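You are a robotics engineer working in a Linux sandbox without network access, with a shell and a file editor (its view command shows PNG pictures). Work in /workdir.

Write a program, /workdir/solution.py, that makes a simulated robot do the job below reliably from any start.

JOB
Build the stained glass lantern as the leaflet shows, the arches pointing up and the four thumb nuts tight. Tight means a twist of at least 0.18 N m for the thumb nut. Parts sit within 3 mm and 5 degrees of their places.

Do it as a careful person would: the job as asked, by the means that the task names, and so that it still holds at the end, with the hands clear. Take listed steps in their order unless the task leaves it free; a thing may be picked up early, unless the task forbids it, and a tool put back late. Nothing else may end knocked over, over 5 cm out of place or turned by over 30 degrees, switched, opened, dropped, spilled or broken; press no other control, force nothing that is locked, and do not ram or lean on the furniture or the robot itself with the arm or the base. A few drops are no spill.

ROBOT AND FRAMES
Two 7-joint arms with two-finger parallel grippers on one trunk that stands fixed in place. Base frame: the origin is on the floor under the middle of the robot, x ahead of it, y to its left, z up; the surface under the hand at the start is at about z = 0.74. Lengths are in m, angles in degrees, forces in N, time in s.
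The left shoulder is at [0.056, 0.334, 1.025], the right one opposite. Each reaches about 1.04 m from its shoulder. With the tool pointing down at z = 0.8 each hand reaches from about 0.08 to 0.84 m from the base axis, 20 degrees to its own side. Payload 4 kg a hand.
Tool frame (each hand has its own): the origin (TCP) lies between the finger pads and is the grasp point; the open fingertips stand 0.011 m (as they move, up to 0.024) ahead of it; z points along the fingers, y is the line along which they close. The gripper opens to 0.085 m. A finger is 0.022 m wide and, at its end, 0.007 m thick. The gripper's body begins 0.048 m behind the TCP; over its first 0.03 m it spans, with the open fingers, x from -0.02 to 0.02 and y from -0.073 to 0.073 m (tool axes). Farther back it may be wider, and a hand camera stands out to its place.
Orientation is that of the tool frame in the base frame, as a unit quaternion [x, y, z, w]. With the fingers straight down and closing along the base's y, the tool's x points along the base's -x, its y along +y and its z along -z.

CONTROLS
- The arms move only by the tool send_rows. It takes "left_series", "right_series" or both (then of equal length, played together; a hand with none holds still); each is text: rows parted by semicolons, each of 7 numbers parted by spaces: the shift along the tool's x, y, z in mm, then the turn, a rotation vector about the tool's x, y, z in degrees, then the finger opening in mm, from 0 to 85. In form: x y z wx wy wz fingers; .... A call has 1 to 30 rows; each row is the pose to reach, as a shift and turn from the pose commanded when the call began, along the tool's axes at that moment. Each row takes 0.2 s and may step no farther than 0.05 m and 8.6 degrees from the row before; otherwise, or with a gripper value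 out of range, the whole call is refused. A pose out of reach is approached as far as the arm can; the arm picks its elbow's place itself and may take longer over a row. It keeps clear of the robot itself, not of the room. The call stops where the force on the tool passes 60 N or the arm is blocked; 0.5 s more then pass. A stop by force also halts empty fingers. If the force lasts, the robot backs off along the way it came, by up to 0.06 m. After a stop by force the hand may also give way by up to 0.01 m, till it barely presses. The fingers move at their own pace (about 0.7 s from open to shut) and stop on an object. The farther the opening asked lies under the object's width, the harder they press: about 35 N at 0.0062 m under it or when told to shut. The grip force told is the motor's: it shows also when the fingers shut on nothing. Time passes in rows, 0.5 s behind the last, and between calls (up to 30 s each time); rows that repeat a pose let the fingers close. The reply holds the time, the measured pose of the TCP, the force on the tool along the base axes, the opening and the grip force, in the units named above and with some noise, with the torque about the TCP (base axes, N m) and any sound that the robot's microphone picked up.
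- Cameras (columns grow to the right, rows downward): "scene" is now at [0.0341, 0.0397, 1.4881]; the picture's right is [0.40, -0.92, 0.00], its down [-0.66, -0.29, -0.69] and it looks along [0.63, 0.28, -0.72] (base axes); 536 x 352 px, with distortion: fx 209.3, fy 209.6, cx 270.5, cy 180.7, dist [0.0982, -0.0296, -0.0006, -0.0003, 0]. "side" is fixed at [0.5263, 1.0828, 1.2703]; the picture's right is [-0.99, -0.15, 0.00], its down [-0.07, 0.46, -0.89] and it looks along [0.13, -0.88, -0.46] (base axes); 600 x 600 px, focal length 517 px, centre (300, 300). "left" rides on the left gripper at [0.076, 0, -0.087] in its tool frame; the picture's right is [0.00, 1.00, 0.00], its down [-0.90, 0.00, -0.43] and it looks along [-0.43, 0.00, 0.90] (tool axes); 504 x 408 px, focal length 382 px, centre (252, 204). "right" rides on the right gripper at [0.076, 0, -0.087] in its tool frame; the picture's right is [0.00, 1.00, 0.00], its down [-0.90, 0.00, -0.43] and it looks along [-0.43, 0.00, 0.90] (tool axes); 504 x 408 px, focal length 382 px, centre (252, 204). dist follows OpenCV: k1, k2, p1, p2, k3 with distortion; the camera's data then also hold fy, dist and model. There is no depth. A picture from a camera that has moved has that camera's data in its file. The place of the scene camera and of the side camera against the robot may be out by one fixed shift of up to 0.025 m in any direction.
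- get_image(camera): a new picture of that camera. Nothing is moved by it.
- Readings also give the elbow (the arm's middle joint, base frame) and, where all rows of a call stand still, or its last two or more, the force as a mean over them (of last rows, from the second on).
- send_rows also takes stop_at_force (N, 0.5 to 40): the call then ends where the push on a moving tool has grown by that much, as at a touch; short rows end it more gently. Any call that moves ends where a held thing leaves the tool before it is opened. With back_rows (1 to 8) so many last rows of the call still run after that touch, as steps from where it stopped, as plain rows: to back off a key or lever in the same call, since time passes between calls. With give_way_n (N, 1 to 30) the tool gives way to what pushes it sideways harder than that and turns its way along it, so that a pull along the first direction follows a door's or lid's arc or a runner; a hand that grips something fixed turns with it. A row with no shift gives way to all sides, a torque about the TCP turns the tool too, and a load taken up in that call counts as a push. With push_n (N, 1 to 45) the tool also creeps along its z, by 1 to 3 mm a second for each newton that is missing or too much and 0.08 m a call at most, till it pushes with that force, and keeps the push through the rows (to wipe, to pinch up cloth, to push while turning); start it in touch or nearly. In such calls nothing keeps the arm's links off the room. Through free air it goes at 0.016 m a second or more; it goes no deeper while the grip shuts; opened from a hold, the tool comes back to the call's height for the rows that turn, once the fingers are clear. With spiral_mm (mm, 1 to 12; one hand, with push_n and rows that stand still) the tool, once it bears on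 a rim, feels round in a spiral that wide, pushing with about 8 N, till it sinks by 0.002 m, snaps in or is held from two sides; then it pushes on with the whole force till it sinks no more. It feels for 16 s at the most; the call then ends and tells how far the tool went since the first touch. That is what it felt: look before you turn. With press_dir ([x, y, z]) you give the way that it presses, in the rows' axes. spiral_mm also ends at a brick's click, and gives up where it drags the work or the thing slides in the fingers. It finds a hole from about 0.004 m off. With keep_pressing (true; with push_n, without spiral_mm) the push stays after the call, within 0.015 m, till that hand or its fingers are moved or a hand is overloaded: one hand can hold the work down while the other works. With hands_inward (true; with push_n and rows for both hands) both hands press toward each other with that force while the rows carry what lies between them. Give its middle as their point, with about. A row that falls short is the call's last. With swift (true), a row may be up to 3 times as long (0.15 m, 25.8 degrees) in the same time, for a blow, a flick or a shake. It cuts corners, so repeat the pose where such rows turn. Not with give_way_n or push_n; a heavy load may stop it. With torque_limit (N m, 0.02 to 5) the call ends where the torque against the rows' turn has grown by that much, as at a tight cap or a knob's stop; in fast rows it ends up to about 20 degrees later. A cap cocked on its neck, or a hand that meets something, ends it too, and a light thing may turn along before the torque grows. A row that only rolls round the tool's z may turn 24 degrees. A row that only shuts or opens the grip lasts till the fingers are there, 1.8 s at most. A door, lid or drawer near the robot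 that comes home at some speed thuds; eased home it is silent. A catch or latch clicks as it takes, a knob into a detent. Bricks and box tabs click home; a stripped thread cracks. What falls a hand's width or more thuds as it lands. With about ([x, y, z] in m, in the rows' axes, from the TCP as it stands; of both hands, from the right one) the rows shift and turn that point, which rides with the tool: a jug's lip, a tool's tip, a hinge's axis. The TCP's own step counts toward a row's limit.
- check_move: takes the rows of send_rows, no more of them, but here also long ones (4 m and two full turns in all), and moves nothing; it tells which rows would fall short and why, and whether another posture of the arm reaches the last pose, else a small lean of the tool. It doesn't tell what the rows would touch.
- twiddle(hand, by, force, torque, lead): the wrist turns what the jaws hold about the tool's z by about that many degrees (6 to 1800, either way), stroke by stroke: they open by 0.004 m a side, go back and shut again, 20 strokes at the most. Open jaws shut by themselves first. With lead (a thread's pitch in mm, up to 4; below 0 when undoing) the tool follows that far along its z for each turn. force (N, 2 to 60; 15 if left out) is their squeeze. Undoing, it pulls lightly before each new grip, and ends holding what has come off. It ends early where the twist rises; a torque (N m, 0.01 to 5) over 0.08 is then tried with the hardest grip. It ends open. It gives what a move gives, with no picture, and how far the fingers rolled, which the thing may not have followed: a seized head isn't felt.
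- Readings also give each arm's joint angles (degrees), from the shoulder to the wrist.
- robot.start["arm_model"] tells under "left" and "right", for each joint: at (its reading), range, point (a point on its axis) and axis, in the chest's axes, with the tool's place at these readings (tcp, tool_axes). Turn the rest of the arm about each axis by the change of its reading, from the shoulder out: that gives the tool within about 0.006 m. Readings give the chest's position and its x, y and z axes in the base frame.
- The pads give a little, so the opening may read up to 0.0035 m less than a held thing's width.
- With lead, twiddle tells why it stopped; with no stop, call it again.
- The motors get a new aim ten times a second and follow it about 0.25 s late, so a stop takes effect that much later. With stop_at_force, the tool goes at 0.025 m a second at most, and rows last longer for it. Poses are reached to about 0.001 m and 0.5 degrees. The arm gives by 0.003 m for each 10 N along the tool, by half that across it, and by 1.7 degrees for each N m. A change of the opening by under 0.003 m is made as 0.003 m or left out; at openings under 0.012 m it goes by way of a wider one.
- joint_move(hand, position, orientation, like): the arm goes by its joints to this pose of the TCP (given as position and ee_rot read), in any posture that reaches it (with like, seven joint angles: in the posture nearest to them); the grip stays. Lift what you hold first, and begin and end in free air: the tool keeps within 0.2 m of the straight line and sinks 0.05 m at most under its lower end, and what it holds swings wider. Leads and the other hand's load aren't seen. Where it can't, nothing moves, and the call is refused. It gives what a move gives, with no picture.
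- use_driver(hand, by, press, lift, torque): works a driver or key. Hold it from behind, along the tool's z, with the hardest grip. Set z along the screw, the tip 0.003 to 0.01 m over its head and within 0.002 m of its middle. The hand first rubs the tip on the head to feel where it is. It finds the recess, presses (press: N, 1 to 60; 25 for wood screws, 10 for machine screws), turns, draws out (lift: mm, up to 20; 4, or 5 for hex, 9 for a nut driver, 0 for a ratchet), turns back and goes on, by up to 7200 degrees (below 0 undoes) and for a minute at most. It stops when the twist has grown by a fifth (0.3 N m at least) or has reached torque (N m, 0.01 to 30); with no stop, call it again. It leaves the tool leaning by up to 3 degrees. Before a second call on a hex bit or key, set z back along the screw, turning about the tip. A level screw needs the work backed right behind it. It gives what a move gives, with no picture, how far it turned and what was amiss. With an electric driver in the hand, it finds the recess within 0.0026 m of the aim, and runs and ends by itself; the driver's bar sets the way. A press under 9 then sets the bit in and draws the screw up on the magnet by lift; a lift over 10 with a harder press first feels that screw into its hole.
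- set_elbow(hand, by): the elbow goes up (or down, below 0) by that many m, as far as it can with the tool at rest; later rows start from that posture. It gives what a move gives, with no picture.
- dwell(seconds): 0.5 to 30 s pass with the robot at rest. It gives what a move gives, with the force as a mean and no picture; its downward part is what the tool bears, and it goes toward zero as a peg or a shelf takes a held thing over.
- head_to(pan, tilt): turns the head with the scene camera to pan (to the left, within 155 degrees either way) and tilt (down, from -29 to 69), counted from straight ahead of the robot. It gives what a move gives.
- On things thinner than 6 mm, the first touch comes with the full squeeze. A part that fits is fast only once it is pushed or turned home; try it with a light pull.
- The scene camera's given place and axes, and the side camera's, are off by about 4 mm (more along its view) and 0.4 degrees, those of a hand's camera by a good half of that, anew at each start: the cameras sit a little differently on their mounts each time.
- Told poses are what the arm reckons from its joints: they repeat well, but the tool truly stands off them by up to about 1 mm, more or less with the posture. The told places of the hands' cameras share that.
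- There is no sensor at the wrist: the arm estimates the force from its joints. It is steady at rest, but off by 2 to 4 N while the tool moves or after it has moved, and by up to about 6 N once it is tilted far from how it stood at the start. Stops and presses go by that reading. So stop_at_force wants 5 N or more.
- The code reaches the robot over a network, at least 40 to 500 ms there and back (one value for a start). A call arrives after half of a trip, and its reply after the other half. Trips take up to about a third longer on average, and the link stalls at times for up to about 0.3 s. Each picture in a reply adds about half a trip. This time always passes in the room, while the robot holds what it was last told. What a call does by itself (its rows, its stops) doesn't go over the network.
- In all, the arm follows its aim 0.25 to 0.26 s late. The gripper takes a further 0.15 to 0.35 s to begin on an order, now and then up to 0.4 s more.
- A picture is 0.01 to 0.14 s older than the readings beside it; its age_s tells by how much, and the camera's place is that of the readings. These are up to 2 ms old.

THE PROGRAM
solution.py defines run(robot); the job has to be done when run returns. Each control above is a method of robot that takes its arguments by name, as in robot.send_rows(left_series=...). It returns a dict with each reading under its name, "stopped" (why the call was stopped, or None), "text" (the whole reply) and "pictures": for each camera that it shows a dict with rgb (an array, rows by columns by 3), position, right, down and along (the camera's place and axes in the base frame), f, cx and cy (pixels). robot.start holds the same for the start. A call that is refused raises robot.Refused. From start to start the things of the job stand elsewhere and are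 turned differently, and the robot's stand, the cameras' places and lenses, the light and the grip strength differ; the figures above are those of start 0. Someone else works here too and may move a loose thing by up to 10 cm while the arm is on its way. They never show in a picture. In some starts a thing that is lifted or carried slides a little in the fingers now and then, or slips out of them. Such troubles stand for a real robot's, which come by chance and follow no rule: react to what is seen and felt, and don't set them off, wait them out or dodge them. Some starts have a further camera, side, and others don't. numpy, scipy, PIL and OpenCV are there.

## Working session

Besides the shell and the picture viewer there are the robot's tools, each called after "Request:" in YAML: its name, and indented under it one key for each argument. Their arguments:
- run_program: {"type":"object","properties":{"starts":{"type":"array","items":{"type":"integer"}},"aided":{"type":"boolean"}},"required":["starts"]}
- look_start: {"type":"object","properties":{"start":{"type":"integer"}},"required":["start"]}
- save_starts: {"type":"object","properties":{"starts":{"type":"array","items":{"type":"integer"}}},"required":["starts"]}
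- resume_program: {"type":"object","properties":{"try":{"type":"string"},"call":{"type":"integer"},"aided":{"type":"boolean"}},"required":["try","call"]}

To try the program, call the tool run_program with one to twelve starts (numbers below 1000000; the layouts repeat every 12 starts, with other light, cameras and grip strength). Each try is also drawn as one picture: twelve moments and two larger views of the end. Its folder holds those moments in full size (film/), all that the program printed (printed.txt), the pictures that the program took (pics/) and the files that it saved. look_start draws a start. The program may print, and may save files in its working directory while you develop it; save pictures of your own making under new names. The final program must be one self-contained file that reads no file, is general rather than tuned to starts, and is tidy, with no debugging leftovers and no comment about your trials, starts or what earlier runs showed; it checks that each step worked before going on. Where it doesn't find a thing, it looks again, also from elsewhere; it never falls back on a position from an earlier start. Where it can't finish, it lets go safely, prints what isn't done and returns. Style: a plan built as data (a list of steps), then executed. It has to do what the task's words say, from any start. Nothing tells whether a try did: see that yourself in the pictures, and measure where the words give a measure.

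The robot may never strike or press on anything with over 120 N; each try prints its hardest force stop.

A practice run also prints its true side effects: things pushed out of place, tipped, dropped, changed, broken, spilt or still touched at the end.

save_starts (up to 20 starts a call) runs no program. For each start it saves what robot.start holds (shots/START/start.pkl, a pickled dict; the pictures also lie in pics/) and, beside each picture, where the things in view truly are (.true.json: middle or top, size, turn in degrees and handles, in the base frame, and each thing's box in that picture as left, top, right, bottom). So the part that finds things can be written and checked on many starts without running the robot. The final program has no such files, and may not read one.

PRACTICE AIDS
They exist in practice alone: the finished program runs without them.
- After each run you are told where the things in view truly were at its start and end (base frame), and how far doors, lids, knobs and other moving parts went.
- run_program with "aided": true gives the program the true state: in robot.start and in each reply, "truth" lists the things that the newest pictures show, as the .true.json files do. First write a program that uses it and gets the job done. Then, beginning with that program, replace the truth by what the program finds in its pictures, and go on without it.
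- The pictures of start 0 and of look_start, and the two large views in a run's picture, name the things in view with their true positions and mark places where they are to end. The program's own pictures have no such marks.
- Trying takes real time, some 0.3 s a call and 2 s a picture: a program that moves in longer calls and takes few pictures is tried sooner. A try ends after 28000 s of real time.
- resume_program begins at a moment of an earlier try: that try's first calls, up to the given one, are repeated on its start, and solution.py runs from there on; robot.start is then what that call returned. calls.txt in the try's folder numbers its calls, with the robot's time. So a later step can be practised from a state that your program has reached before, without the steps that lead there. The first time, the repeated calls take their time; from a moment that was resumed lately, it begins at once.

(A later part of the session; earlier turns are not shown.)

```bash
                self.pick_for(seat)
            elif arm.hold.spin is not None:
                return arm
            elif arm.load.kind is PANE:
                self.hand_over(arm, seat)
            else:
                self.set_down(arm)
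        raise DeadEnd(f"no arm can bring the {seat.part} to its place")

    def sight_rods(self, arm, tool):
        """The crown plate will hide the base, so the empty hand measures it first from the same place."""
        self.travel(arm, arm.within_reach(self.base.pose @ tool, 5))
        view = arm.look()
        self.relocate(self.base, view)
        self.see_base(view)

    def see_base(self, view):
        self.base.move_to(standing(self.base, TABLE))
        fit(self.base, [view], self.bench.pieces, (2, 2, 0.7, 0, 0, 1), widths=(6, 3, 2, 1.5))

    def entry(self, view, kind, pose, height):
        """Where a part must be at this height above its seat; a pane goes by the grooves, for the posts have play."""
        goal = self.base.pose @ shift(z=height) @ pose
        if kind is not PANE:
            return goal
        grooves = []
        for side in (-1, 1):
            groove = moved(self.base.pose @ pose, (40 * side, 0, POST_TOP - PLATE_TOP))
            post = min(self.bench.all_of(POST), key=lambda post: norm(moved(post.pose, POST_LENGTH * UP) - groove))
            upright = self.base.pose @ placed(*moved(pose, (ROD_SPACING * side, 0, -POCKET_DEPTH)))
            post.move_to(upright)
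            fit(post, [view], self.bench.pieces, (0.5, 0.5, 0.5, 0.1, 0.1, 3), upright @ shift(z=POST_LENGTH), (4, 3, 2, 1.5))
            grooves.append(moved(post.pose @ inverse(upright), groove))
        return placed(*np.mean(grooves, axis=0)[:2], goal[2, 3], heading(grooves[1] - grooves[0]))

    def align(self, arm, pose, height):
        """Brings the load above its seat, till a picture shows the seat where it should be."""
        arm.creep(self.base.pose @ shift(z=height + 6) @ pose @ arm.grip)
        for attempt in range(6):
            view = arm.look()
            if arm.load.kind is not CROWN:
                self.see_base(view)
            goal = self.entry(view, arm.load.kind, pose, height)
            error = inverse(arm.load.pose) @ goal
            square = norm(turn_of(error)[:2]) < 0.6 and abs(turn_of(error)[2]) < 0.4
            if square and norm(error[:2, 3]) < 0.3 + 0.08 * attempt and abs(error[2, 3]) < 1.2:
                return
            correction = shift(*goal[:3, 3] - arm.load.place) if square else goal @ inverse(arm.load.pose)
            arm.go(shift(z=5) @ correction @ arm.aim, correction @ arm.aim, step=6.0, free=False)

    def check_hold(self, arm, seat, view):
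        """A part that has slid too far in the fingers has to be taken anew."""
        self.see_load(arm, view)
        thing, slide = arm.load, arm.hold.grip @ inverse(arm.grip)
        tool = self.base.pose @ seat.pose @ arm.hold.spin @ arm.grip
        if (arm.spare_reach(shift(z=seat.drop + 3) @ tool) < 2 or arm.bend(tool) > 115
                or Hand(arm.gap).meets(tool, self.bench.obstacles(thing), -1)
                or thing.kind is NUT and not alike(NUT, slide, np.eye(4), 5, 3)):
            arm.hold.spin = None
            raise Trouble(f"the {thing.name} has slid too far in the fingers")

    def insert(self, arm, seat):
        kind, pose, drop = arm.load.kind, seat.pose @ arm.hold.spin, seat.drop
        above = max(drop + 22, ROD_TOP + 15 - pose[2, 3])
        beside = shift(*pose[:2, 3] * (1.3 if kind in (POST, PANE) else 0), above) @ pose
        self.travel(arm, arm.within_reach(self.base.pose @ beside @ arm.grip, 5))
        view = arm.look()
        self.check_hold(arm, seat, view)
        if kind is not CROWN:
            self.relocate(self.base, view, 0.3)
        arm.go(*[arm.within_reach(self.base.pose @ way @ arm.grip, 5) for way in (beside, shift(z=above) @ pose)], step=20.0)
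        self.align(arm, pose, drop + 3)
        start, left = arm.aim, (inverse(self.base.pose @ pose) @ arm.load.pose)[2, 3]
        left -= arm.lower(min(11, left + 1))
        if kind is not NUT:
            if left > drop - 3.5:
                left -= arm.feel_for_hole()
            for force in (12, 18, 24):
                if 1 < left < drop - 1.5:
                    left -= arm.lower(left + 1, step=4.0, force=force)
        if left > (drop + 1.5 if kind is NUT else min(drop - 3.5, 12)):
            arm.go(start, step=8.0)
            raise Trouble(f"the {arm.load.name} does not go in")

    def screw_on(self, arm):
        for _ in range(5):
            stopped = self.rig.call("twiddle", hand=arm.name, by=1800, force=15, torque=NUT_TORQUE, lead=THREAD_PITCH)
            arm.aim = arm.pose
            if stopped:
                break
        if "torque" not in (stopped or ""):
            raise Trouble("a thumb nut does not get tight")
        self.tightened.append(arm.load)

    def inspect(self, arm, thing, pose):
        """Checks in a picture that the part sits in its seat."""
        view = arm.look()
        self.see_base(view)
        support = fit(thing, [view], self.bench.pieces, (0.8, 0.8, 3, 1, 1, 2), widths=(8, 5, 3, 2, 1.5))
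        if support < (0.72 if thing.kind is PANE else 0.5) or not alike(thing.kind, thing.pose, self.base.pose @ pose, 2.8, 3):
            self.miss(thing, f"the {thing.name} is not seen in its seat")
        thing.move_to(self.base.pose @ pose)

    def mount(self, seat):
        """Puts a part into its seat, unless one has found its way there; a nut is then made tight."""
        goal = self.base.pose @ seat.pose
        thing = next((rider for rider in self.base.riders if norm(rider.place - goal[:3, 3]) < 10), None)
        if not thing:
            arm = self.fetch(seat)
            thing = arm.load
            self.insert(arm, seat)
        elif thing.kind is NUT and not (thing in self.tightened and alike(NUT, thing.pose, goal, 2.5, 3)):
            planner = Planner(self.bench, thing)
            hold = planner.best_hold(planner.top_holds(self.rig.arms, (0,)))
            if not hold:
                raise DeadEnd("no hand can get at a loose thumb nut")
            self.take(thing, hold)
            arm = hold.arm
        else:
            return
        if thing.kind is NUT:
            self.screw_on(arm)
        self.let_go(arm)
        self.bench.put(thing, self.base)
        thing.move_to(self.base.pose @ seat.pose)
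        self.inspect(arm, thing, seat.pose)

    def finish(self):
        """Sets down what a hand may still hold, and takes the hands away."""
        self.lost = []
        for action in (self.free_hands, self.empty_hands, self.clear_hands):
            try:
                action()
            except Trouble as trouble:
                print(f"While finishing: {trouble}")
EOF
python3 - <<'EOF'
import sys; sys.path.insert(0,'/workdir/dev')
from sub import *
F='src/f_skills.py'
between(F,'    def recover(self):','        while self.lost:','''    def free_hands(self):
        """Draws back the hands that hold nothing, or no longer hold what they did."""
        for arm in self.rig.arms:
            arm.aim = arm.pose
            if arm.load and not arm.holds():
                arm.load.move_to(arm.pose @ inverse(arm.grip))
                self.lost.append(arm.load)
                self.let_go(arm)
            elif not arm.load and Hand(arm.gap).lowest(arm.aim) < TABLE + 200:
                self.withdraw(arm)

    def recover(self):
        """After a trouble: frees the hands and finds what has gone astray."""
        self.free_hands()
''')
between(F,'    def finish(self):',None,'''    def finish(self):
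        """Sets down what a hand may still hold, and takes the hands away."""
        self.free_hands()
        if self.loaded_arm:
            self.set_down(self.loaded_arm)
        for arm in self.rig.arms:
            self.park(arm)
''')
sub(F,'''        if lean_of(rest) > 1:
            self.find_again(thing)
''','''        if lean_of(rest) > 1:
            self.lost.append(thing)
''')
sub(F,'''                self.set_down(self.loaded_arm or self.pick_up(thing), [swept])
''','''                self.set_down(self.loaded_arm or self.pick_up(thing), [swept])
                self.find_lost()
''')
sub(F,'''            else:
                self.set_down(arm)
''','''            else:
                self.set_down(arm)
                self.find_lost()
''')
between(F,'    def recover(self):','            if not self.is_held(self.lost[0])','''    def find_lost(self):
        while self.lost:
''')
sub(F,'''            self.let_go(arm)
        self.recover()
''','''            self.let_go(arm)
        self.find_lost()
''')
sub('src/b_shapes.py','''CORNERS = rect''','''POST_FOOT = PLATE_TOP - POCKET_DEPTH
POST_TOP = POST_FOOT + POST_LENGTH
CROWN_TOP = POST_TOP + CROWN_THICKNESS
CORNERS = rect''')
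EOF
cat > src/g_plan.py <<'EOF'


# ---------------------------------------------------------------- the plan

@dataclass(frozen=True, eq=False)
class Seat:
    """Where a part sits on the base. It goes there straight down, and meets its guides when it is drop above."""
    part: str
    pose: np.ndarray
    drop: float


@dataclass(frozen=True)
class Step:
    text: str
    action: callable
    arguments: tuple = ()


# The parts in the order of the leaflet, in the frame of the base: its plaque marks the front, toward -y.
SEATS = [
    Seat("candle", shift(z=PLATE_TOP), 9),
    *[Seat("post", shift(x, y, POST_FOOT), ROD_TOP - POST_FOOT) for x, y in CORNERS],
    Seat("green pane", placed(0, ROD_SPACING, PLATE_TOP, 0), POST_TOP - PLATE_TOP),
    Seat("yellow pane", placed(-ROD_SPACING, 0, PLATE_TOP, 90), POST_TOP - PLATE_TOP),
    Seat("red pane", placed(ROD_SPACING, 0, PLATE_TOP, 90), POST_TOP - PLATE_TOP),
    Seat("blue pane", placed(0, -ROD_SPACING, PLATE_TOP, 0), POST_TOP - PLATE_TOP),
    Seat("crown plate", shift(z=POST_TOP), ROD_TOP - POST_TOP),
    *[Seat("thumb nut", shift(x, y, CROWN_TOP), ROD_TOP - CROWN_TOP) for x, y in CORNERS],
    Seat("roof", shift(z=POST_TOP + COLLAR_TOP - 8), 8),
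]

PLAN = [
    Step("find the kit", Builder.take_stock),
    Step("bring the base within reach", Builder.bring_base_within_reach),
    Step("find the front of the base", Builder.study_base),
    Step("tell the panes apart", Builder.study_rack),
    *[Step(f"mount a {seat.part}", Builder.mount, (seat,)) for seat in SEATS],
]

TRIES = 8


def attempt(builder, step):
    """Does one step, anew after each trouble. Tells whether it was done."""
    for tried in range(TRIES):
        try:
            if tried:
                builder.free_hands()
                builder.find_lost()
            step.action(builder, *step.arguments)
            return True
        except Trouble as trouble:
            print(f"Trying to {step.text}: {trouble}.")
            if isinstance(trouble, DeadEnd):
                break
    return False


def run(robot):
    builder = Builder(robot, SEATS)
    undone = list(itertools.dropwhile(lambda step: attempt(builder, step), PLAN))
    attempt(builder, Step("take the hands away", Builder.finish))
    print("Not done: " + "; ".join(step.text for step in undone) + "." if undone else "The lantern is built.")
EOF
ls src; python3 -c "
exec(open('/workdir/dev/lib.py').read())
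for k in SIDE_GRIPS: t=time.time(); print(k.name,len(side_grips(k)),time.time()-t)"
```

```text
a_head.py
b_shapes.py
c_vision.py
d_arm.py
e_bench.py
e_holds.py
f_skills.py
g_plan.py
post 672 0.1954631805419922
candle 456 0.1657886505126953
thumb nut 576 0.11646246910095215
roof 318 0.2553575038909912
pane 480 0.18017339706420898
```

```bash
cd /workdir && ls && wc -l src/*.py dev/*.py && cat build.sh && cat src/a_head.py src/b_shapes.py
```

```text
build.sh
dev
pics
runs
shots
solution.py
src
src_013
src_014
start0
tr.py
v
    98 src/a_head.py
   228 src/b_shapes.py
   409 src/c_vision.py
   182 src/d_arm.py
   193 src/e_bench.py
   237 src/e_holds.py
   469 src/f_skills.py
    64 src/g_plan.py
     3 dev/dr.py
    46 dev/drops.py
     6 dev/g1.py
    23 dev/g2.py
   145 dev/geo.py
   109 dev/hook.py
    33 dev/lib.py
    50 dev/mock.py
    17 dev/mont.py
    18 dev/mot0.py
    52 dev/mot1.py
    32 dev/ov.py
    55 dev/p_search.py
    57 dev/p_search2.py
    36 dev/plan.py
    15 dev/sh.py
    12 dev/slides.py
     4 dev/sub.py
    14 dev/t_cal.py
    23 dev/t_crown.py
    20 dev/t_fine.py
    32 dev/t_lathe.py
    13 dev/t_lay.py
    17 dev/t_nut.py
    13 dev/t_slide.py
    14 dev/t_survey.py
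  2739 total
#!/bin/sh
cd /workdir
if [ "$1" = final ]; then cat src/*.py > solution.py; else cat src/*.py dev/hook.py > solution.py; fi
python3 -c "import ast;ast.parse(open('solution.py').read())" && wc -l solution.py
"""Build the stained glass lantern with two arms, guided by the hand cameras.

Lengths are in mm and angles in degrees. A pose is a 4 x 4 matrix in the base frame of the robot.
Every part has its origin in the middle of its underside, with z up.
"""

import heapq
import itertools
from dataclasses import dataclass, field, replace
from functools import cached_property, lru_cache

import cv2
import numpy as np
from scipy.optimize import linear_sum_assignment
from scipy.spatial import ConvexHull, cKDTree
from scipy.spatial.transform import Rotation


class Trouble(Exception):
    """A step did not work out; it may be tried again."""


class DeadEnd(Trouble):
    """A step cannot be done."""


# ---------------------------------------------------------------- poses

UP = np.array([0.0, 0.0, 1.0])
DOWNWARD = np.diag([-1.0, 1.0, -1.0, 1.0])


def shift(x=0.0, y=0.0, z=0.0):
    pose = np.eye(4)
    pose[:3, 3] = x, y, z
    return pose


def turn(x=0.0, y=0.0, z=0.0):
    """The turn by a rotation vector."""
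    pose = np.eye(4)
    pose[:3, :3] = Rotation.from_rotvec([x, y, z], degrees=True).as_matrix()
    return pose


def placed(x, y, z, yaw=0.0):
    return shift(x, y, z) @ turn(z=yaw)


def inverse(pose):
    return np.linalg.inv(pose)


def moved(pose, points):
    return np.asarray(points, float) @ pose[:3, :3].T + pose[:3, 3]


def turn_of(pose):
    return Rotation.from_matrix(pose[:3, :3]).as_rotvec(degrees=True)


def turned_about(pose, pivot, rotation):
    return shift(*pivot) @ turn(*rotation) @ shift(*-np.asarray(pivot)) @ pose


def heading(vector):
    return np.degrees(np.arctan2(vector[1], vector[0]))


def wrapped(angle, period=360.0):
    return (angle + period / 2) % period - period / 2


def norm(vector):
    return float(np.linalg.norm(vector))


def unit(vectors):
    return vectors / (np.linalg.norm(vectors, axis=-1, keepdims=True) + 1e-9)


def angle_between(one, other):
    return float(np.degrees(np.arctan2(norm(np.cross(one, other)), np.dot(one, other))))


def swing_and_yaw(pose):
    """Splits a pose into the lean of its z axis from upright (a rotation vector) and a yaw."""
    swing = unit(np.cross(UP, pose[:3, 2])) * lean_of(pose)
    return swing, heading((turn(*-swing) @ pose)[:3, 0])


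def lean_of(pose):
    return float(np.degrees(np.arctan2(np.hypot(*pose[:2, 2]), pose[2, 2])))


def tool_pose(place, yaw, tilt=0.0):
    """The hand points down, its camera looks toward yaw; tilt swings the fingertips that way."""
    return placed(*place, yaw) @ turn(y=-tilt) @ DOWNWARD


# ---------------------------------------------------------------- shapes

class Shape:
    """Sharp edges (rows of point and direction), cones, whose outline depends on the eye, and convex lumps."""

    def __init__(self, edges=(), cones=(), lumps=()):
        self.edges = np.vstack([np.empty((0, 6)), *edges])
        self.cones, self.lumps = list(cones), list(lumps)

    def __add__(self, other):
        return Shape([self.edges, other.edges], self.cones + other.cones, self.lumps + other.lumps)

    @cached_property
    def solids(self):
        return [hull(lump) for lump in self.lumps]

    @cached_property
    def corners(self):
        return np.vstack(self.lumps)

    @cached_property
    def skin(self):
        """Points all over the surface."""
        points = [self.corners, self.edges[:, :3]]
        for triangle in (lump[corners] for lump in self.lumps for corners in ConvexHull(lump).simplices):
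            count = int(np.ptp(triangle, axis=0).max() / 3) + 1
            i, j = np.triu_indices(count + 1)
            points.append(np.column_stack([i, j - i, count - j]) @ triangle / count)
        points = np.vstack(points)
        return points[np.unique(np.round(points / 4), axis=0, return_index=True)[1]]

    def outline(self, eye):
        edges = [self.edges]
        for x, y, z0, r0, z1, r1 in self.cones:
            width = (r0 + (r1 - r0) * (eye[2] - z0) / (z1 - z0)) / max(np.hypot(eye[0] - x, eye[1] - y), 1e-6)
            if abs(width) < 1:
                for angle in np.arctan2(eye[1] - y, eye[0] - x) + np.arccos(width) * np.array([1, -1]):
                    c, s = np.cos(angle), np.sin(angle)
                    edges.append(line_edge((x + r0 * c, y + r0 * s, z0), (x + r1 * c, y + r1 * s, z1)))
        return np.vstack(edges)


def line_edge(start, end, spacing=2.5):
    way = np.subtract(end, start, dtype=float)
    count = max(round(norm(way) / spacing), 1)
    shares = (np.arange(count)[:, None] + 0.5) / count
    return np.hstack([start + shares * way, np.tile(way / norm(way), (count, 1))])


def circle_edge(x, y, z, radius):
    angles = np.linspace(0, 2 * np.pi, max(round(2.5 * radius), 14), endpoint=False)
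    c, s = np.cos(angles), np.sin(angles)
    return np.column_stack([x + radius * c, y + radius * s, z + 0 * c, -s, c, 0 * c])


def loop_edge(corners, z, spacing=2.5):
    return np.vstack([line_edge((*a, z), (*b, z), spacing) for a, b in zip(corners, corners[1:] + corners[:1])])


def rectangle(half_x, half_y, x=0.0, y=0.0):
    return [(x - half_x, y - half_y), (x + half_x, y - half_y), (x + half_x, y + half_y), (x - half_x, y + half_y)]


def hull(points):
    """The convex solid round the points, as planes whose normals point out."""
    return np.unique(ConvexHull(points).equations.round(5), axis=0)


def block(corners, z0, z1):
    edges = [loop_edge(corners, z0), loop_edge(corners, z1)] + [line_edge((*c, z0), (*c, z1)) for c in corners]
    return Shape(edges, lumps=[np.array([(*corner, z) for corner in corners for z in (z0, z1)], float)])


def lathe(profile, x=0.0, y=0.0, smooth=()):
    """A round body from its profile, a list of (height, radius); at the smooth heights it shows no edge."""
    cones = [(x, y, z0, r0, z1, r1) for (z0, r0), (z1, r1) in zip(profile, profile[1:]) if z1 > z0]
    rim = circle_edge(0, 0, 0, 8)[:, :3] / 8
    lumps = [np.vstack([rim * r0 + (x, y, z0), rim * r1 + (x, y, z1)]) for _, _, z0, r0, z1, r1 in cones]
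    return Shape([circle_edge(x, y, z, r) for z, r in profile if r > 1.5 and z not in smooth], cones, lumps)


TABLE = 740.0
PLATE_TOP, ROD_TOP, ROD_SPACING = 18.0, 135.0, 46.0
POST_LENGTH, POCKET_DEPTH, PANE_HEIGHT, CROWN_THICKNESS, COLLAR_TOP = 110.0, 5.0, 104.0, 4.0, 18.0
POST_FOOT = PLATE_TOP - POCKET_DEPTH
POST_TOP = POST_FOOT + POST_LENGTH
CROWN_TOP = POST_TOP + CROWN_THICKNESS
CORNERS = rectangle(ROD_SPACING, ROD_SPACING)
WINDOW = [(-21, 13), (21, 13), (21, 62), (19, 72), (15, 80), (0, 92), (-15, 80), (-19, 72), (-21, 62)]
DIAMOND = [(0, 30.5), (13, 50.5), (0, 70.5), (-13, 50.5)]
PANE_LEADS = np.vstack([loop_edge(WINDOW, 0), loop_edge(DIAMOND, 0)])[:, [0, 2, 1, 3, 5, 4]]


def base_shape():
    shape = block(rectangle(67, 67), 4, PLATE_TOP)
    shape += Shape([circle_edge(0, 0, PLATE_TOP + 8.5, radius) for radius in (21.6, 23.6)])
    for x, y in CORNERS:
        rod = lathe([(PLATE_TOP + 3, 3), (ROD_TOP - 2, 3)], x, y)
        shape += Shape([circle_edge(x, y, ROD_TOP, 2), loop_edge(rectangle(11.4, 11.4, x, y), PLATE_TOP)],
                       rod.cones, rod.lumps)
    return shape


def post_shape():
    side = np.array([(10, -10), (10, -2.8), (5.75, -2.8), (5.75, 2.8), (10, 2.8)])
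    section = [tuple(corner) for yaw in range(0, 360, 90) for corner in side @ turn(z=-yaw)[:2, :2]]
    edges = [loop_edge(section, POST_LENGTH, 1.5), loop_edge(section, 0), circle_edge(0, 0, POST_LENGTH, 3.75)]
    edges += [line_edge((*corner, 0), (*corner, POST_LENGTH)) for corner in section if max(np.abs(corner)) > 9]
    return Shape(edges, lumps=block(rectangle(10, 10), 0, POST_LENGTH).lumps)


def pane_shape():
    corners = rectangle(39.25, 2)
    ends = [line_edge((x, -1, z), (x, 1, z), 0.15) for x in (-39.25, 39.25) for z in (0, PANE_HEIGHT)]
    return block(corners, 0, PANE_HEIGHT) + Shape(ends)


def crown_shape():
    holes = [circle_edge(x, y, CROWN_THICKNESS, 3.75) for x, y in CORNERS] + [circle_edge(0, 0, COLLAR_TOP - 2, 25)]
    return (block(rectangle(60, 60), 0, CROWN_THICKNESS) + lathe([(CROWN_THICKNESS, 28), (COLLAR_TOP, 28)])
            + Shape(holes))


@dataclass(frozen=True, eq=False)
class Kind:
    """What is known of a kind of thing before it is seen."""
    name: str
    shape: Shape
    period: float               # the turn after which it looks the same; 0 for round things
    width: float = 0.0          # between the fingers, gripped from above
    tip_height: float = 0.0     # of the fingertips in that grip
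    grip_period: float = 15.0
    leans: tuple = (0,)         # by how much it may be leaned in its slot
    lies_at: float = 90.0       # its lean when it has fallen over
    rises_from: float = 0.0     # the lean from which it rocks back upright
    slots: tuple = ()           # the kind and place of each thing that it carries in the kit


POST = Kind("post", post_shape(), 90, 20, POST_LENGTH - 38, 90)
PANE = Kind("pane", pane_shape(), 180, 4, PANE_HEIGHT - 36, 180, (0, -2.5, 2.5))
CROWN = Kind("crown plate", crown_shape(), 90, 56, CROWN_THICKNESS + 2)
CANDLE = Kind("candle", lathe([(0, 19), (48.5, 19.1)]), 0, 38, 16, rises_from=12)
NUT = Kind("thumb nut", lathe([(0, 12.55), (12, 12.55), (12, 7.9), (16, 4), (20, 6.2), (29.5, 0.7)]), 0, 25.4, 2.5,
           lies_at=123, rises_from=36)
ROOF = Kind("roof", lathe([(0, 24.4), (8, 24.4), (8, 36.1), (10.35, 36.1), (48, 4.5), (52, 4.5), (54.8, 9.25),
                           (66, 9.25), (70.85, 5.1)], smooth=(66,)), 0, 18, 46, lies_at=116, rises_from=28)
BASE = Kind("base", base_shape(), 90, 48, PLATE_TOP + 2, 90)
HOLDER = Kind("post holder", block(rectangle(55, 55), 0, 20), 90,
              slots=[(POST, shift(x, y, 6)) for x, y in rectangle(33, 33)])
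RACK = Kind("pane rack", block(rectangle(52, 95), 0, 22), 180,
            slots=[(PANE, shift(0, y, 6)) for y in (-78, -26, 26, 78)])


def tip_lead(gap):
    """How far the fingertips stand ahead of the TCP."""
    return np.sqrt(57.15 ** 2 - (gap / 2 - 5.4) ** 2) - 32.5


@lru_cache(maxsize=64)
def hand_shape(gap):
    """The hand in the tool frame; its first five lumps are the fingers and the palm."""
    def box(xs, ys, zs):
        return np.array(list(itertools.product(xs, ys, zs)), float)

    tip, inner, knuckle = tip_lead(gap), gap / 2, 65 + gap / 10
    finger = [np.vstack([box((-11, 11), (inner, inner + 7.5), (tip, tip - 38)),
                         box((-11, 11), (inner + 13,), (tip - 20, tip - 38))]),
              np.vstack([box((-14, 14), (inner + 1, inner + 26), (tip - 38,)),
                         box((-20, 20), (inner + 4, inner + 30), (tip - 48,)),
                         box((-20, 20), (6, knuckle), (-58, -90))])]
    body = [box((-30, 28), (-38, 38), (-52, -75)), box((-54, 45), (-39, 39), (-75, -300)),
            box((60, 98), (-24, 24), (-78, -116)), box((40, 85), (-47, 47), (-116, -155))]
    return Shape(lumps=finger + [lump * (1, -1, 1) for lump in finger] + body)


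@dataclass(eq=False)
class Thing:
    kind: Kind
    pose: np.ndarray
    name: str = ""
    riders: list = field(default_factory=list)

    @property
    def place(self):
        return self.pose[:3, 3]

    @property
    def middle(self):
        return moved(self.pose, self.kind.shape.corners[:, 2].max() / 2 * UP)

    @property
    def lowest(self):
        return moved(self.pose, self.kind.shape.corners)[:, 2].min()

    @property
    def pieces(self):
        return [self, *self.riders]

    def move_to(self, pose):
        change = pose @ inverse(self.pose)
        for piece in self.pieces:
            piece.pose = change @ piece.pose

    def edges(self, eye):
        local = self.kind.shape.outline(moved(inverse(self.pose), eye))
        return np.hstack([moved(self.pose, local[:, :3]), local[:, 3:] @ self.pose[:3, :3].T])

    def points(self):
        """Points all over the thing and what rides on it."""
        return np.vstack([moved(piece.pose, piece.kind.shape.skin) for piece in self.pieces])

    def solids(self, margin=0.0):
        return [planes @ inverse(self.pose) - (0, 0, 0, margin) for planes in self.kind.shape.solids]


def alike(kind, pose, other, distance, angle):
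    """Whether two poses of a thing agree, but for turns that leave it looking the same."""
    error, middle = inverse(other) @ pose, Thing(kind, np.eye(4)).middle
    spin = wrapped(swing_and_yaw(error)[1], kind.period) if kind.period else 0
    return norm(moved(error, middle) - middle) < distance and max(lean_of(error), abs(spin)) < angle


def new_thing(kind):
    """A thing as it comes in the kit, standing at the origin of the table."""
    pose = shift(z=TABLE)
    return Thing(kind, pose, kind.name, [Thing(rider, pose @ slot, rider.name) for rider, slot in kind.slots])
```

```bash
cd /workdir && cat src/c_vision.py
```

```text
# ---------------------------------------------------------------- pictures

def sampled(image, pixels, smoothness=cv2.INTER_LINEAR):
    pixels = np.float32(pixels)
    if pixels.size == 0:
        return np.zeros((*pixels.shape[:-1], *image.shape[2:]), np.float32)
    values = cv2.remap(image, pixels.reshape(len(pixels), -1, 2), None, smoothness, borderMode=cv2.BORDER_REPLICATE)
    return values.reshape(*pixels.shape[:-1], *image.shape[2:])


def hidden(points, eye, solids):
    """Which of the points lie in or behind one of the solids."""
    result = np.zeros(len(points), bool)
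    for planes in solids:
        at_point, at_eye = points @ planes[:, :3].T + planes[:, 3], planes[:, :3] @ eye + planes[:, 3]
        crossing = at_point / np.where(at_point == at_eye, 1e-9, at_point - at_eye)
        enters = np.where(at_point > 0, np.where(at_eye > 0, 2, crossing), 0).max(1)
        leaves = np.where((at_eye > 0) & (at_point <= 0), crossing, 1).min(1)
        result |= enters < leaves
    return result


def inside(points, solids, margin=0.0):
    """Which of the points lie in one of the solids."""
    result = np.zeros(len(points), bool)
    for planes in solids:
        result |= (points @ planes[:, :3].T + planes[:, 3]).max(1) < margin
    return result


def camera_pose(picture):
    left, _, right = np.linalg.svd(np.transpose([picture["right"], picture["down"], picture["along"]]))
    pose = shift(*np.array(picture["position"]) * 1000)
    pose[:3, :3] = left @ right
    return pose


class View:
    """A picture from a hand camera, with the place of the camera and the hand."""

    def __init__(self, picture, arm):
        self.arm, self.told = arm, camera_pose(picture)
        self.tool = self.told @ inverse(arm.mount)
        self.rgb = np.float32(picture["rgb"])
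        self.light = cv2.GaussianBlur(self.rgb, (0, 0), 0.5)
        self.focal, self.centre = picture["f"], np.array([picture["cx"], picture["cy"]]) - 0.5
        fingers = [moved(self.tool, lump) for lump in hand_shape(arm.gap).lumps[:5]]
        self.fingers, self.open = [hull(lump) for lump in fingers], self.beside(fingers)
        self.load = arm.load
        self.load_solids = Thing(arm.load.kind, self.tool @ inverse(arm.grip)).solids(1.0) if arm.load else []
        self.table_colour = np.median(self.rgb[self.open], axis=0)

    @property
    def camera(self):
        return self.told @ self.arm.mount_error

    @property
    def eye(self):
        return self.camera[:3, 3]

    def pixels(self, points):
        local = moved(inverse(self.camera), points)
        return local[..., :2] / np.maximum(local[..., 2:], 5) * self.focal + self.centre

    def beside(self, lumps):
        mask = np.zeros(self.rgb.shape[:2], np.uint8)
        for lump in lumps:
            cv2.fillConvexPoly(mask, cv2.convexHull(np.int32(self.pixels(lump))), 1)
        return cv2.dilate(mask, np.ones((19, 19))) == 0

    def shows(self, points, things, own=None):
        """Which of the points are in the picture and hidden neither by the fingers nor by one of the things."""
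        pixels = self.pixels(points)
        shown = np.all((pixels > 3) & (pixels < np.array(self.rgb.shape[1::-1]) - 4), axis=1)
        margin = 3.0 if not self.arm.calibrated else -0.3 if own and own is self.load else 1.0
        solids = [planes - (0, 0, 0, margin) for planes in self.fingers]
        for thing in things:
            if thing is own or thing is not self.load:
                solids += thing.solids(-0.2 if thing is own else 0.6)
        if own is not self.load:
            solids += self.load_solids
        shown[shown] = ~hidden(points[shown], self.eye, solids)
        return shown

    def edges_of(self, thing, others):
        """The points and directions of the visible edges of a thing and of what rides on it."""
        things = thing.pieces + [other for other in others if other not in thing.pieces]
        outlines = [(piece, piece.edges(self.eye)) for piece in thing.pieces]
        return np.vstack([edges[self.shows(edges[:, :3], things, piece)] for piece, edges in outlines])

    def measure(self, edges, width):
        """Seeks the edges in the picture, within width pixels to either side.

        Gives for each its offset in pixels, its contrast, and how the offset answers to a shift of the point.
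        """
        points = edges[:, :3]
        pixels = self.pixels(points)
        along = unit(self.pixels(points + edges[:, 3:] * 0.1) - pixels)
        across = along[:, ::-1] * (-1, 1)
        steps = np.arange(-width - 1, width + 1.01, 0.5)
        profile = np.mean([sampled(self.light, (pixels + k * along)[:, None] + across[:, None] * steps[:, None],
                                   cv2.INTER_CUBIC) for k in (-1, 0, 1)], axis=0)
        slope = np.linalg.norm(profile[:, 2:] - profile[:, :-2], axis=2)
        contrast = slope / (np.linalg.norm(profile[:, 1:-1], axis=2) + 0.15 * norm(self.table_colour))
        steps = steps[1:-1]
        peaks = np.zeros_like(slope, bool)
        peaks[:, 1:-1] = (slope[:, 1:-1] >= slope[:, 2:]) & (slope[:, 1:-1] >= slope[:, :-2])
        merit = peaks * np.minimum(contrast, 0.25) * np.exp(-(steps / width) ** 2)
        rows, best = np.arange(len(points)), np.clip(merit.argmax(1), 1, len(steps) - 2)
        before, peak, after = (slope[rows, best + k] for k in (-1, 0, 1))
        offsets = steps[best] + 0.25 * (before - after) / np.minimum(before - 2 * peak + after, -1e-9) * peaks[rows, best]
        response = np.stack([((self.pixels(points + 0.1 * axis) - pixels) * across).sum(1) * 10 for axis in np.eye(3)], 1)
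        return offsets, contrast[rows, best] * peaks[rows, best], response

    def colour_at(self, points, things, own=None):
        """The colours of those points that can be seen, as multiples of the colour of the table."""
        return sampled(self.rgb, self.pixels(points[self.shows(points, things, own)])) / self.table_colour

    def unexplained_edges(self, things):
        """The edges in the picture that belong to none of the things.

        Gives the ray to each, the normal of the plane through it and the eye, and a map of those normals.
        """
        tones = np.uint8(np.clip(50 * np.log2(self.light / self.table_colour + 0.15) + 150, 0, 255))
        known = np.zeros(self.open.shape, np.uint8)
        for thing in things:
            columns, rows = np.int32(self.pixels(self.edges_of(thing, things)[:, :3]) + 0.5).T
            known[rows, columns] = 1
        edges = (cv2.Canny(tones, 25, 50) > 0) & self.open & (cv2.dilate(known, np.ones((5, 5))) == 0)
        slope = cv2.Sobel(tones, cv2.CV_32F, 1, 0) + 1j * cv2.Sobel(tones, cv2.CV_32F, 0, 1)
        doubled = (slope ** 2).sum(2) * edges
        angle = np.arctan2(*(cv2.GaussianBlur(part, (0, 0), 1) for part in (doubled.imag, doubled.real))) / 2
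        slant = (np.dstack(np.indices(edges.shape)[::-1]) - self.centre) / self.focal
        rays = unit(np.dstack([slant, np.ones(edges.shape)])) @ self.camera[:3, :3].T
        normals = unit(np.cross(rays, np.dstack([-np.sin(angle), np.cos(angle), 0 * angle]) @ self.camera[:3, :3].T))
        nearness = np.exp(-(cv2.distanceTransform(np.uint8(~edges), cv2.DIST_L2, 5) / 2.5) ** 2)
        return rays[edges][::2], normals[edges][::2], np.float32(normals * nearness[..., None])


# ---------------------------------------------------------------- fitting shapes to pictures

EDGE_NOISE = 1.5
FAINT = 0.035
ON_TABLE = (10, 10, 1, 0, 0, 10)


def twist(change):
    return shift(*change[:3]) @ turn(*change[3:])


def twist_response(edges, response, frame):
    """How the offsets of edges answer to shifts along the axes of a frame and turns about them."""
    axes = frame[:3, :3]
    return np.hstack([response @ axes, np.radians(np.cross(edges[:, :3] - frame[:3, 3], response) @ axes)])


def robust_step(matrix, offsets, contrast, width, spread, so_far):
    """The change that explains the offsets best, given how far each unknown may be off."""
    trust = np.clip(contrast / 0.15, 0, 1) * (contrast > FAINT) / EDGE_NOISE ** 2
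    stiffness = 1 / np.maximum(spread, 1e-6) ** 2
    step = np.zeros(len(spread))
    for tolerance in (1.0, 0.5, 0.3, 0.2, 0.2):
        weighted = matrix.T * trust / (1 + ((offsets - matrix @ step) / (tolerance * width)) ** 2)
        step = np.linalg.solve(weighted @ matrix + np.diag(stiffness), weighted @ offsets - stiffness * so_far)
    return step


def fit(thing, views, others, spread=ON_TABLE, frame=None, widths=(6, 4, 2.5, 1.5, 1.5), guess=(0,) * 6):
    """Moves the thing till its edges match the pictures; tells which share of them does.

    spread says how far it may be off, along and about the axes of the frame, and guess where to begin.
    """
    frame = shift(*thing.place) if frame is None else frame
    start, change = thing.pose, np.array(guess, float)
    thing.move_to(frame @ twist(change) @ inverse(frame) @ start)
    for width in widths:
        matrix, offsets, contrast = [], [], []
        for view in views:
            edges = view.edges_of(thing, others)
            found = view.measure(edges, width)
            matrix.append(twist_response(edges, found[2], frame @ shift(*change[:3])))
            offsets.append(found[0])
            contrast.append(found[1])
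        matrix, offsets, contrast = np.vstack(matrix), np.hstack(offsets), np.hstack(contrast)
        if len(offsets) < 25:
            return 0.0
        step = robust_step(matrix, offsets, contrast, width, np.array(spread), change)
        change += step
        thing.move_to(frame @ twist(change) @ inverse(frame) @ start)
    tolerance = np.maximum(0.8, 0.3 * np.linalg.norm(matrix[:, :3], axis=1))
    return float(np.mean((contrast > 2 * FAINT) & (np.abs(offsets - matrix @ step) < tolerance)))


def best_fit(thing, views, others, guesses, **options):
    """Fits from each of the guesses and keeps the best."""
    start, best, best_pose = thing.pose, 0.0, thing.pose
    for guess in guesses:
        support = fit(thing, views, others, guess=guess, **options)
        if support > best:
            best, best_pose = support, thing.pose
        thing.move_to(start)
    thing.move_to(best_pose)
    return best


def calibrate(arm, views, sightings, thing, others):
    """Finds how the camera truly sits on the hand, from where one thing seems to be in views from many sides."""
    frame, start = shift(*thing.place), thing.pose
    spread = np.array([10, 10, 0.7, 0, 0, 10] + [2.5, 2.5, 4] + [0.3] * 3 + [0.4] * 3 * len(views))
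    change = np.hstack([np.zeros(12), *(np.array(sightings) - thing.place)])
    for width in (5, 3, 3, 2, 1.5, 1.5):
        matrix, offsets, contrast = [], [], []
        for i, view in enumerate(views):
            own = slice(12 + 3 * i, 15 + 3 * i)
            thing.move_to(frame @ shift(*change[own]) @ twist(change[:6]) @ inverse(frame) @ start)
            edges = view.edges_of(thing, others)
            found = view.measure(edges, width)
            rows = np.zeros((len(edges), len(spread)))
            rows[:, :6] = twist_response(edges, found[2], frame @ shift(*change[:3]))
            rows[:, 6:12] = -twist_response(edges, found[2], view.camera)
            rows[:, own] = found[2]
            matrix.append(rows)
            offsets.append(found[0])
            contrast.append(found[1])
        change += robust_step(np.vstack(matrix), np.hstack(offsets), np.hstack(contrast), width, spread, change)
        arm.mount_error = twist(change[6:12])
    thing.move_to(frame @ twist(change[:6]) @ inverse(frame) @ start)
    arm.calibrated = True


def arch_score(pane, views, things):
    """How well the pale window of a pane is seen where it should be, for its pose."""
    grid = np.mgrid[-27:28:2, 10:96:2].reshape(2, -1).T.astype(float)
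    inside_of = [[cv2.pointPolygonTest(np.float32(outline), point, False) > 0 for point in map(tuple, grid)]
                 for outline in (WINDOW, DIAMOND)]
    pale, score = np.float32(inside_of[0]) - inside_of[1], 0.0
    for view in views:
        facing = unit(moved(inverse(pane.pose), view.eye) - (0, 0, PANE_HEIGHT / 2))[1]
        points = moved(pane.pose, np.insert(grid, 1, 2.1 * np.sign(facing), axis=1))
        shown = view.shows(points, things, pane)
        if abs(facing) > 0.15 and 0.2 < np.mean(pale[shown] if shown.any() else 0) < 0.8:
            paleness = sampled(view.rgb, view.pixels(points[shown])).min(1)
            score += np.nan_to_num(np.corrcoef(paleness, pale[shown])[0, 1]) * shown.mean()
    return score


def wick_score(candle, views, things):
    """Above 0 if a wick is seen on the top of a candle, below 0 if none is, and 0 if the top is hidden."""
    specks = []
    for view in views:
        plain = cv2.medianBlur(view.rgb, 5).mean(2)
        speck = cv2.dilate(np.abs(view.rgb.mean(2) - plain) / (plain + 20), np.ones((5, 5)))
        wick = moved(candle.pose, [(0, 0, 53), (0, 0, 56)])
        specks += list(sampled(speck, view.pixels(wick[view.shows(wick, things, candle)])))
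    return np.median(specks) - 0.05 if specks else 0.0


# ---------------------------------------------------------------- searching the table

class Chart:
    """What some views show of a part of the table, laid out on a grid."""
    CELL = 2.0

    def __init__(self, views, low, high):
        self.views, self.low = views, np.array(low, float)
        self.size = tuple(int(n) for n in np.subtract(high, low) / self.CELL)
        self.edge_maps = {}

    def layers(self, height):
        """Each picture as it falls on a level plane, and where it is valid."""
        grid = np.array([[self.CELL, 0, self.low[0]], [0, self.CELL, self.low[1]], [0, 0, height], [0, 0, 1]])
        for view in self.views:
            lens = np.array([[view.focal, 0, view.centre[0]], [0, view.focal, view.centre[1]], [0, 0, 1]])
            matrix = lens @ inverse(view.camera)[:3] @ grid
            blur = 0.35 * self.CELL * view.focal / max(view.eye[2] - height, 50)
            colours, valid = (cv2.warpPerspective(image, matrix, self.size, flags=cv2.WARP_INVERSE_MAP | cv2.INTER_LINEAR)
                              for image in (cv2.GaussianBlur(view.rgb / view.table_colour, (0, 0), blur),
                                            np.float32(view.open)))
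            yield colours, cv2.erode(valid, np.ones((3, 3))) > 0.99

    def edge_map(self, height):
        """The edges that the views agree on at this height, as complex numbers with twice their direction."""
        if height not in self.edge_maps:
            total, count = 0, 0
            for colours, valid in self.layers(height):
                slope = cv2.Sobel(colours, -1, 1, 0) + 1j * cv2.Sobel(colours, -1, 0, 1)
                total = total + (slope ** 2).sum(2) / ((np.abs(slope) ** 2).sum(2) + 0.5) * valid
                count = count + valid
            mean = -total / np.maximum(count, 1)
            self.edge_maps[height] = [cv2.GaussianBlur(np.float32(part), (0, 0), 0.8) for part in (mean.real, mean.imag)]
        return self.edge_maps[height]

    def candidates(self, thing, period, count):
        """The poses, shifted and turned on the table, in which the level edges of the thing match best."""
        eye = thing.place + 450 * UP
        edges = np.vstack([piece.edges(eye) for piece in thing.pieces])
        solids = [planes for piece in thing.pieces for planes in piece.solids(-0.2)]
        edges = edges[~hidden(edges[:, :3], eye, solids) & (np.abs(edges[:, 5]) < 0.5)]
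        spots, ways = (edges[:, :2] - eye[:2]) @ (1, 1j) / self.CELL, edges[:, 3:5] @ (1, 1j)
        levels = np.round(edges[:, 2] / 4) * 4
        main_levels = [level for level in np.unique(levels) if np.mean(levels == level) > 0.12]
        radius = int(np.abs(spots).max()) + 2
        best, best_yaw = np.full(self.size[::-1], -1.0), np.zeros(self.size[::-1])
        for yaw in np.arange(0, max(period, 1), 130 / radius):
            spin, score = np.exp(1j * np.radians(yaw)), 0
            for level in main_levels:
                spot, way = spots[levels == level] * spin + radius * (1 + 1j), ways[levels == level] * spin
                kernel = np.zeros((2 * radius + 1,) * 2, complex)
                np.add.at(kernel, (np.int32(spot.imag + 0.5), np.int32(spot.real + 0.5)), way ** 2 / len(edges))
                for layer, part in zip(self.edge_map(level), (kernel.real, kernel.imag)):
                    score = score + cv2.filter2D(layer, -1, np.float32(part), borderType=cv2.BORDER_CONSTANT)
            best_yaw[score > best] = yaw
            best = np.maximum(best, score)
        rows, columns = np.nonzero(best == cv2.dilate(best, np.ones((9, 9))))
        found = []
        for i in np.argsort(-best[rows, columns])[:count]:
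            x, y = self.low + self.CELL * np.array([columns[i], rows[i]])
            found.append((best[rows[i], columns[i]],
                          placed(x, y, 0, best_yaw[rows[i], columns[i]]) @ shift(*-eye[:2]) @ thing.pose))
        return found

    def bare(self):
        """Where some view shows the wood of the table."""
        bare = np.zeros(self.size[::-1], bool)
        for colours, valid in self.layers(TABLE):
            brightness = colours.mean(2)
            bare |= valid & (brightness > 0.5) & (np.ptp(colours, axis=2) < 0.25 * brightness)
        return bare

    def footprint(self, points, size=None):
        mask = np.zeros(size or self.size[::-1], np.uint8)
        return cv2.fillConvexPoly(mask, cv2.convexHull(np.int32((points[:, :2] - self.low) / self.CELL + 0.5)), 1) > 0

    def read(self, layer, places):
        return sampled(np.float32(layer), (places[..., :2] - self.low) / self.CELL)


def edges_in_space(views, things):
    """Points and directions of the edges that several views agree on and that belong to none of the things."""
    found, heights, edges = [view.unexplained_edges(things) for view in views], TABLE + np.arange(0, 220, 2.0), []
    for view, (rays, normals, _) in zip(views, found):
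        points = view.eye + rays[:, None] * ((heights - view.eye[2]) / rays[:, 2:])[..., None]
        level, votes, doubled = np.cross(rays, normals), 0, 0.02
        for other, (_, _, normal_map) in zip(views, found):
            if other is not view:
                seen = sampled(normal_map, other.pixels(points), cv2.INTER_NEAREST)
                crossing = np.einsum("ijk,ik->ij", seen, rays + 1j * level)
                votes, doubled = votes + (seen ** 2).sum(2) - 6 * np.abs(crossing) ** 2, doubled + crossing ** 2
        votes += 6 * (np.abs(doubled) - 0.02)
        best = np.arange(len(rays)), votes.argmax(1)
        slope = np.angle(doubled[best])[:, None] / 2
        edges.append(np.hstack([points[best], level * np.cos(slope) - rays * np.sin(slope)])[votes[best] > 1.5])
    edges = np.vstack(edges)
    return edges[~inside(edges[:, :3], [planes for thing in things for planes in thing.solids(2.5)])]


class Matcher:
    """Matches a kind of thing, any way up, to edges in space."""

    def __init__(self, kind, edges):
        self.kind, self.edges, self.tree = kind, edges, cKDTree(edges[:, :3])
        self.random = np.random.default_rng(0)
        outline = kind.shape.outline(np.array([900.0, 0, 30]))
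        self.model = self.random.permutation(np.vstack([outline, PANE_LEADS]) if kind is PANE else outline)
        self.middle = self.model[:, :3].mean(0)
        self.model[:, :3] -= self.middle
        self.size = np.linalg.norm(self.model[:, :3], axis=1).max()

    def rate(self, axes, places, count, reach):
        """For each of many poses: the share of so many points of the model that have a like edge within reach."""
        points, ways = (np.einsum("nij,kj->nki", axes, part) for part in np.hsplit(self.model[:count], 2))
        points += places[:, None]
        distance, nearest = self.tree.query(points, distance_upper_bound=reach)
        alike = (self.edges[nearest % len(self.edges), 3:] * ways).sum(2) ** 4
        return np.mean(alike * (1 - np.minimum(distance / reach, 1) ** 2), 1) * (points[..., 2].min(1) > TABLE - reach)

    def rating(self, pose):
        return self.rate(pose[None, :3, :3], moved(pose, self.middle)[None], 300, 3)[0]

    def likely_poses(self, count, samples=150000):
        """Lays random edges of the model on random edges in space, and betters the poses that match best."""
        def drawn(edges):
            edges = self.random.choice(edges, samples)
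            way = edges[:, 3:] * self.random.choice((-1, 1), (samples, 1))
            across = unit(np.cross(way, self.random.normal(size=way.shape)))
            return edges[:, :3], np.stack([way, across, np.cross(way, across)], 2)

        (there, axes_there), (here, axes_here) = drawn(self.edges), drawn(self.model)
        axes = axes_there @ axes_here.transpose(0, 2, 1)
        places, reach = there - np.einsum("nij,nj->ni", axes, here), min(self.size / 8 + 2, 7)
        for points, kept in ((14, 8000), (70, 400)):
            best = np.argsort(-self.rate(axes, places, points, reach))[:kept]
            axes, places = axes[best], places[best]
        for step in (4, 2, 1):
            rates = self.rate(axes, places, 100, min(reach, 2 + step))
            for turns, shifts in self.random.normal(size=(10, 2, *places.shape)) * step:
                trial = Rotation.from_rotvec(0.7 * turns / self.size).as_matrix() @ axes, places + 0.5 * shifts
                new_rates = self.rate(*trial, 100, min(reach, 2 + step))
                better = new_rates > rates
                axes[better], places[better], rates[better] = trial[0][better], trial[1][better], new_rates[better]
        poses = []
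        for i in np.argsort(-rates):
            pose = shift(*places[i] - axes[i] @ self.middle)
            pose[:3, :3] = axes[i]
            if len(poses) < count and not any(alike(self.kind, pose, other, reach, 20) for other in poses):
                poses.append(pose)
        return poses
```

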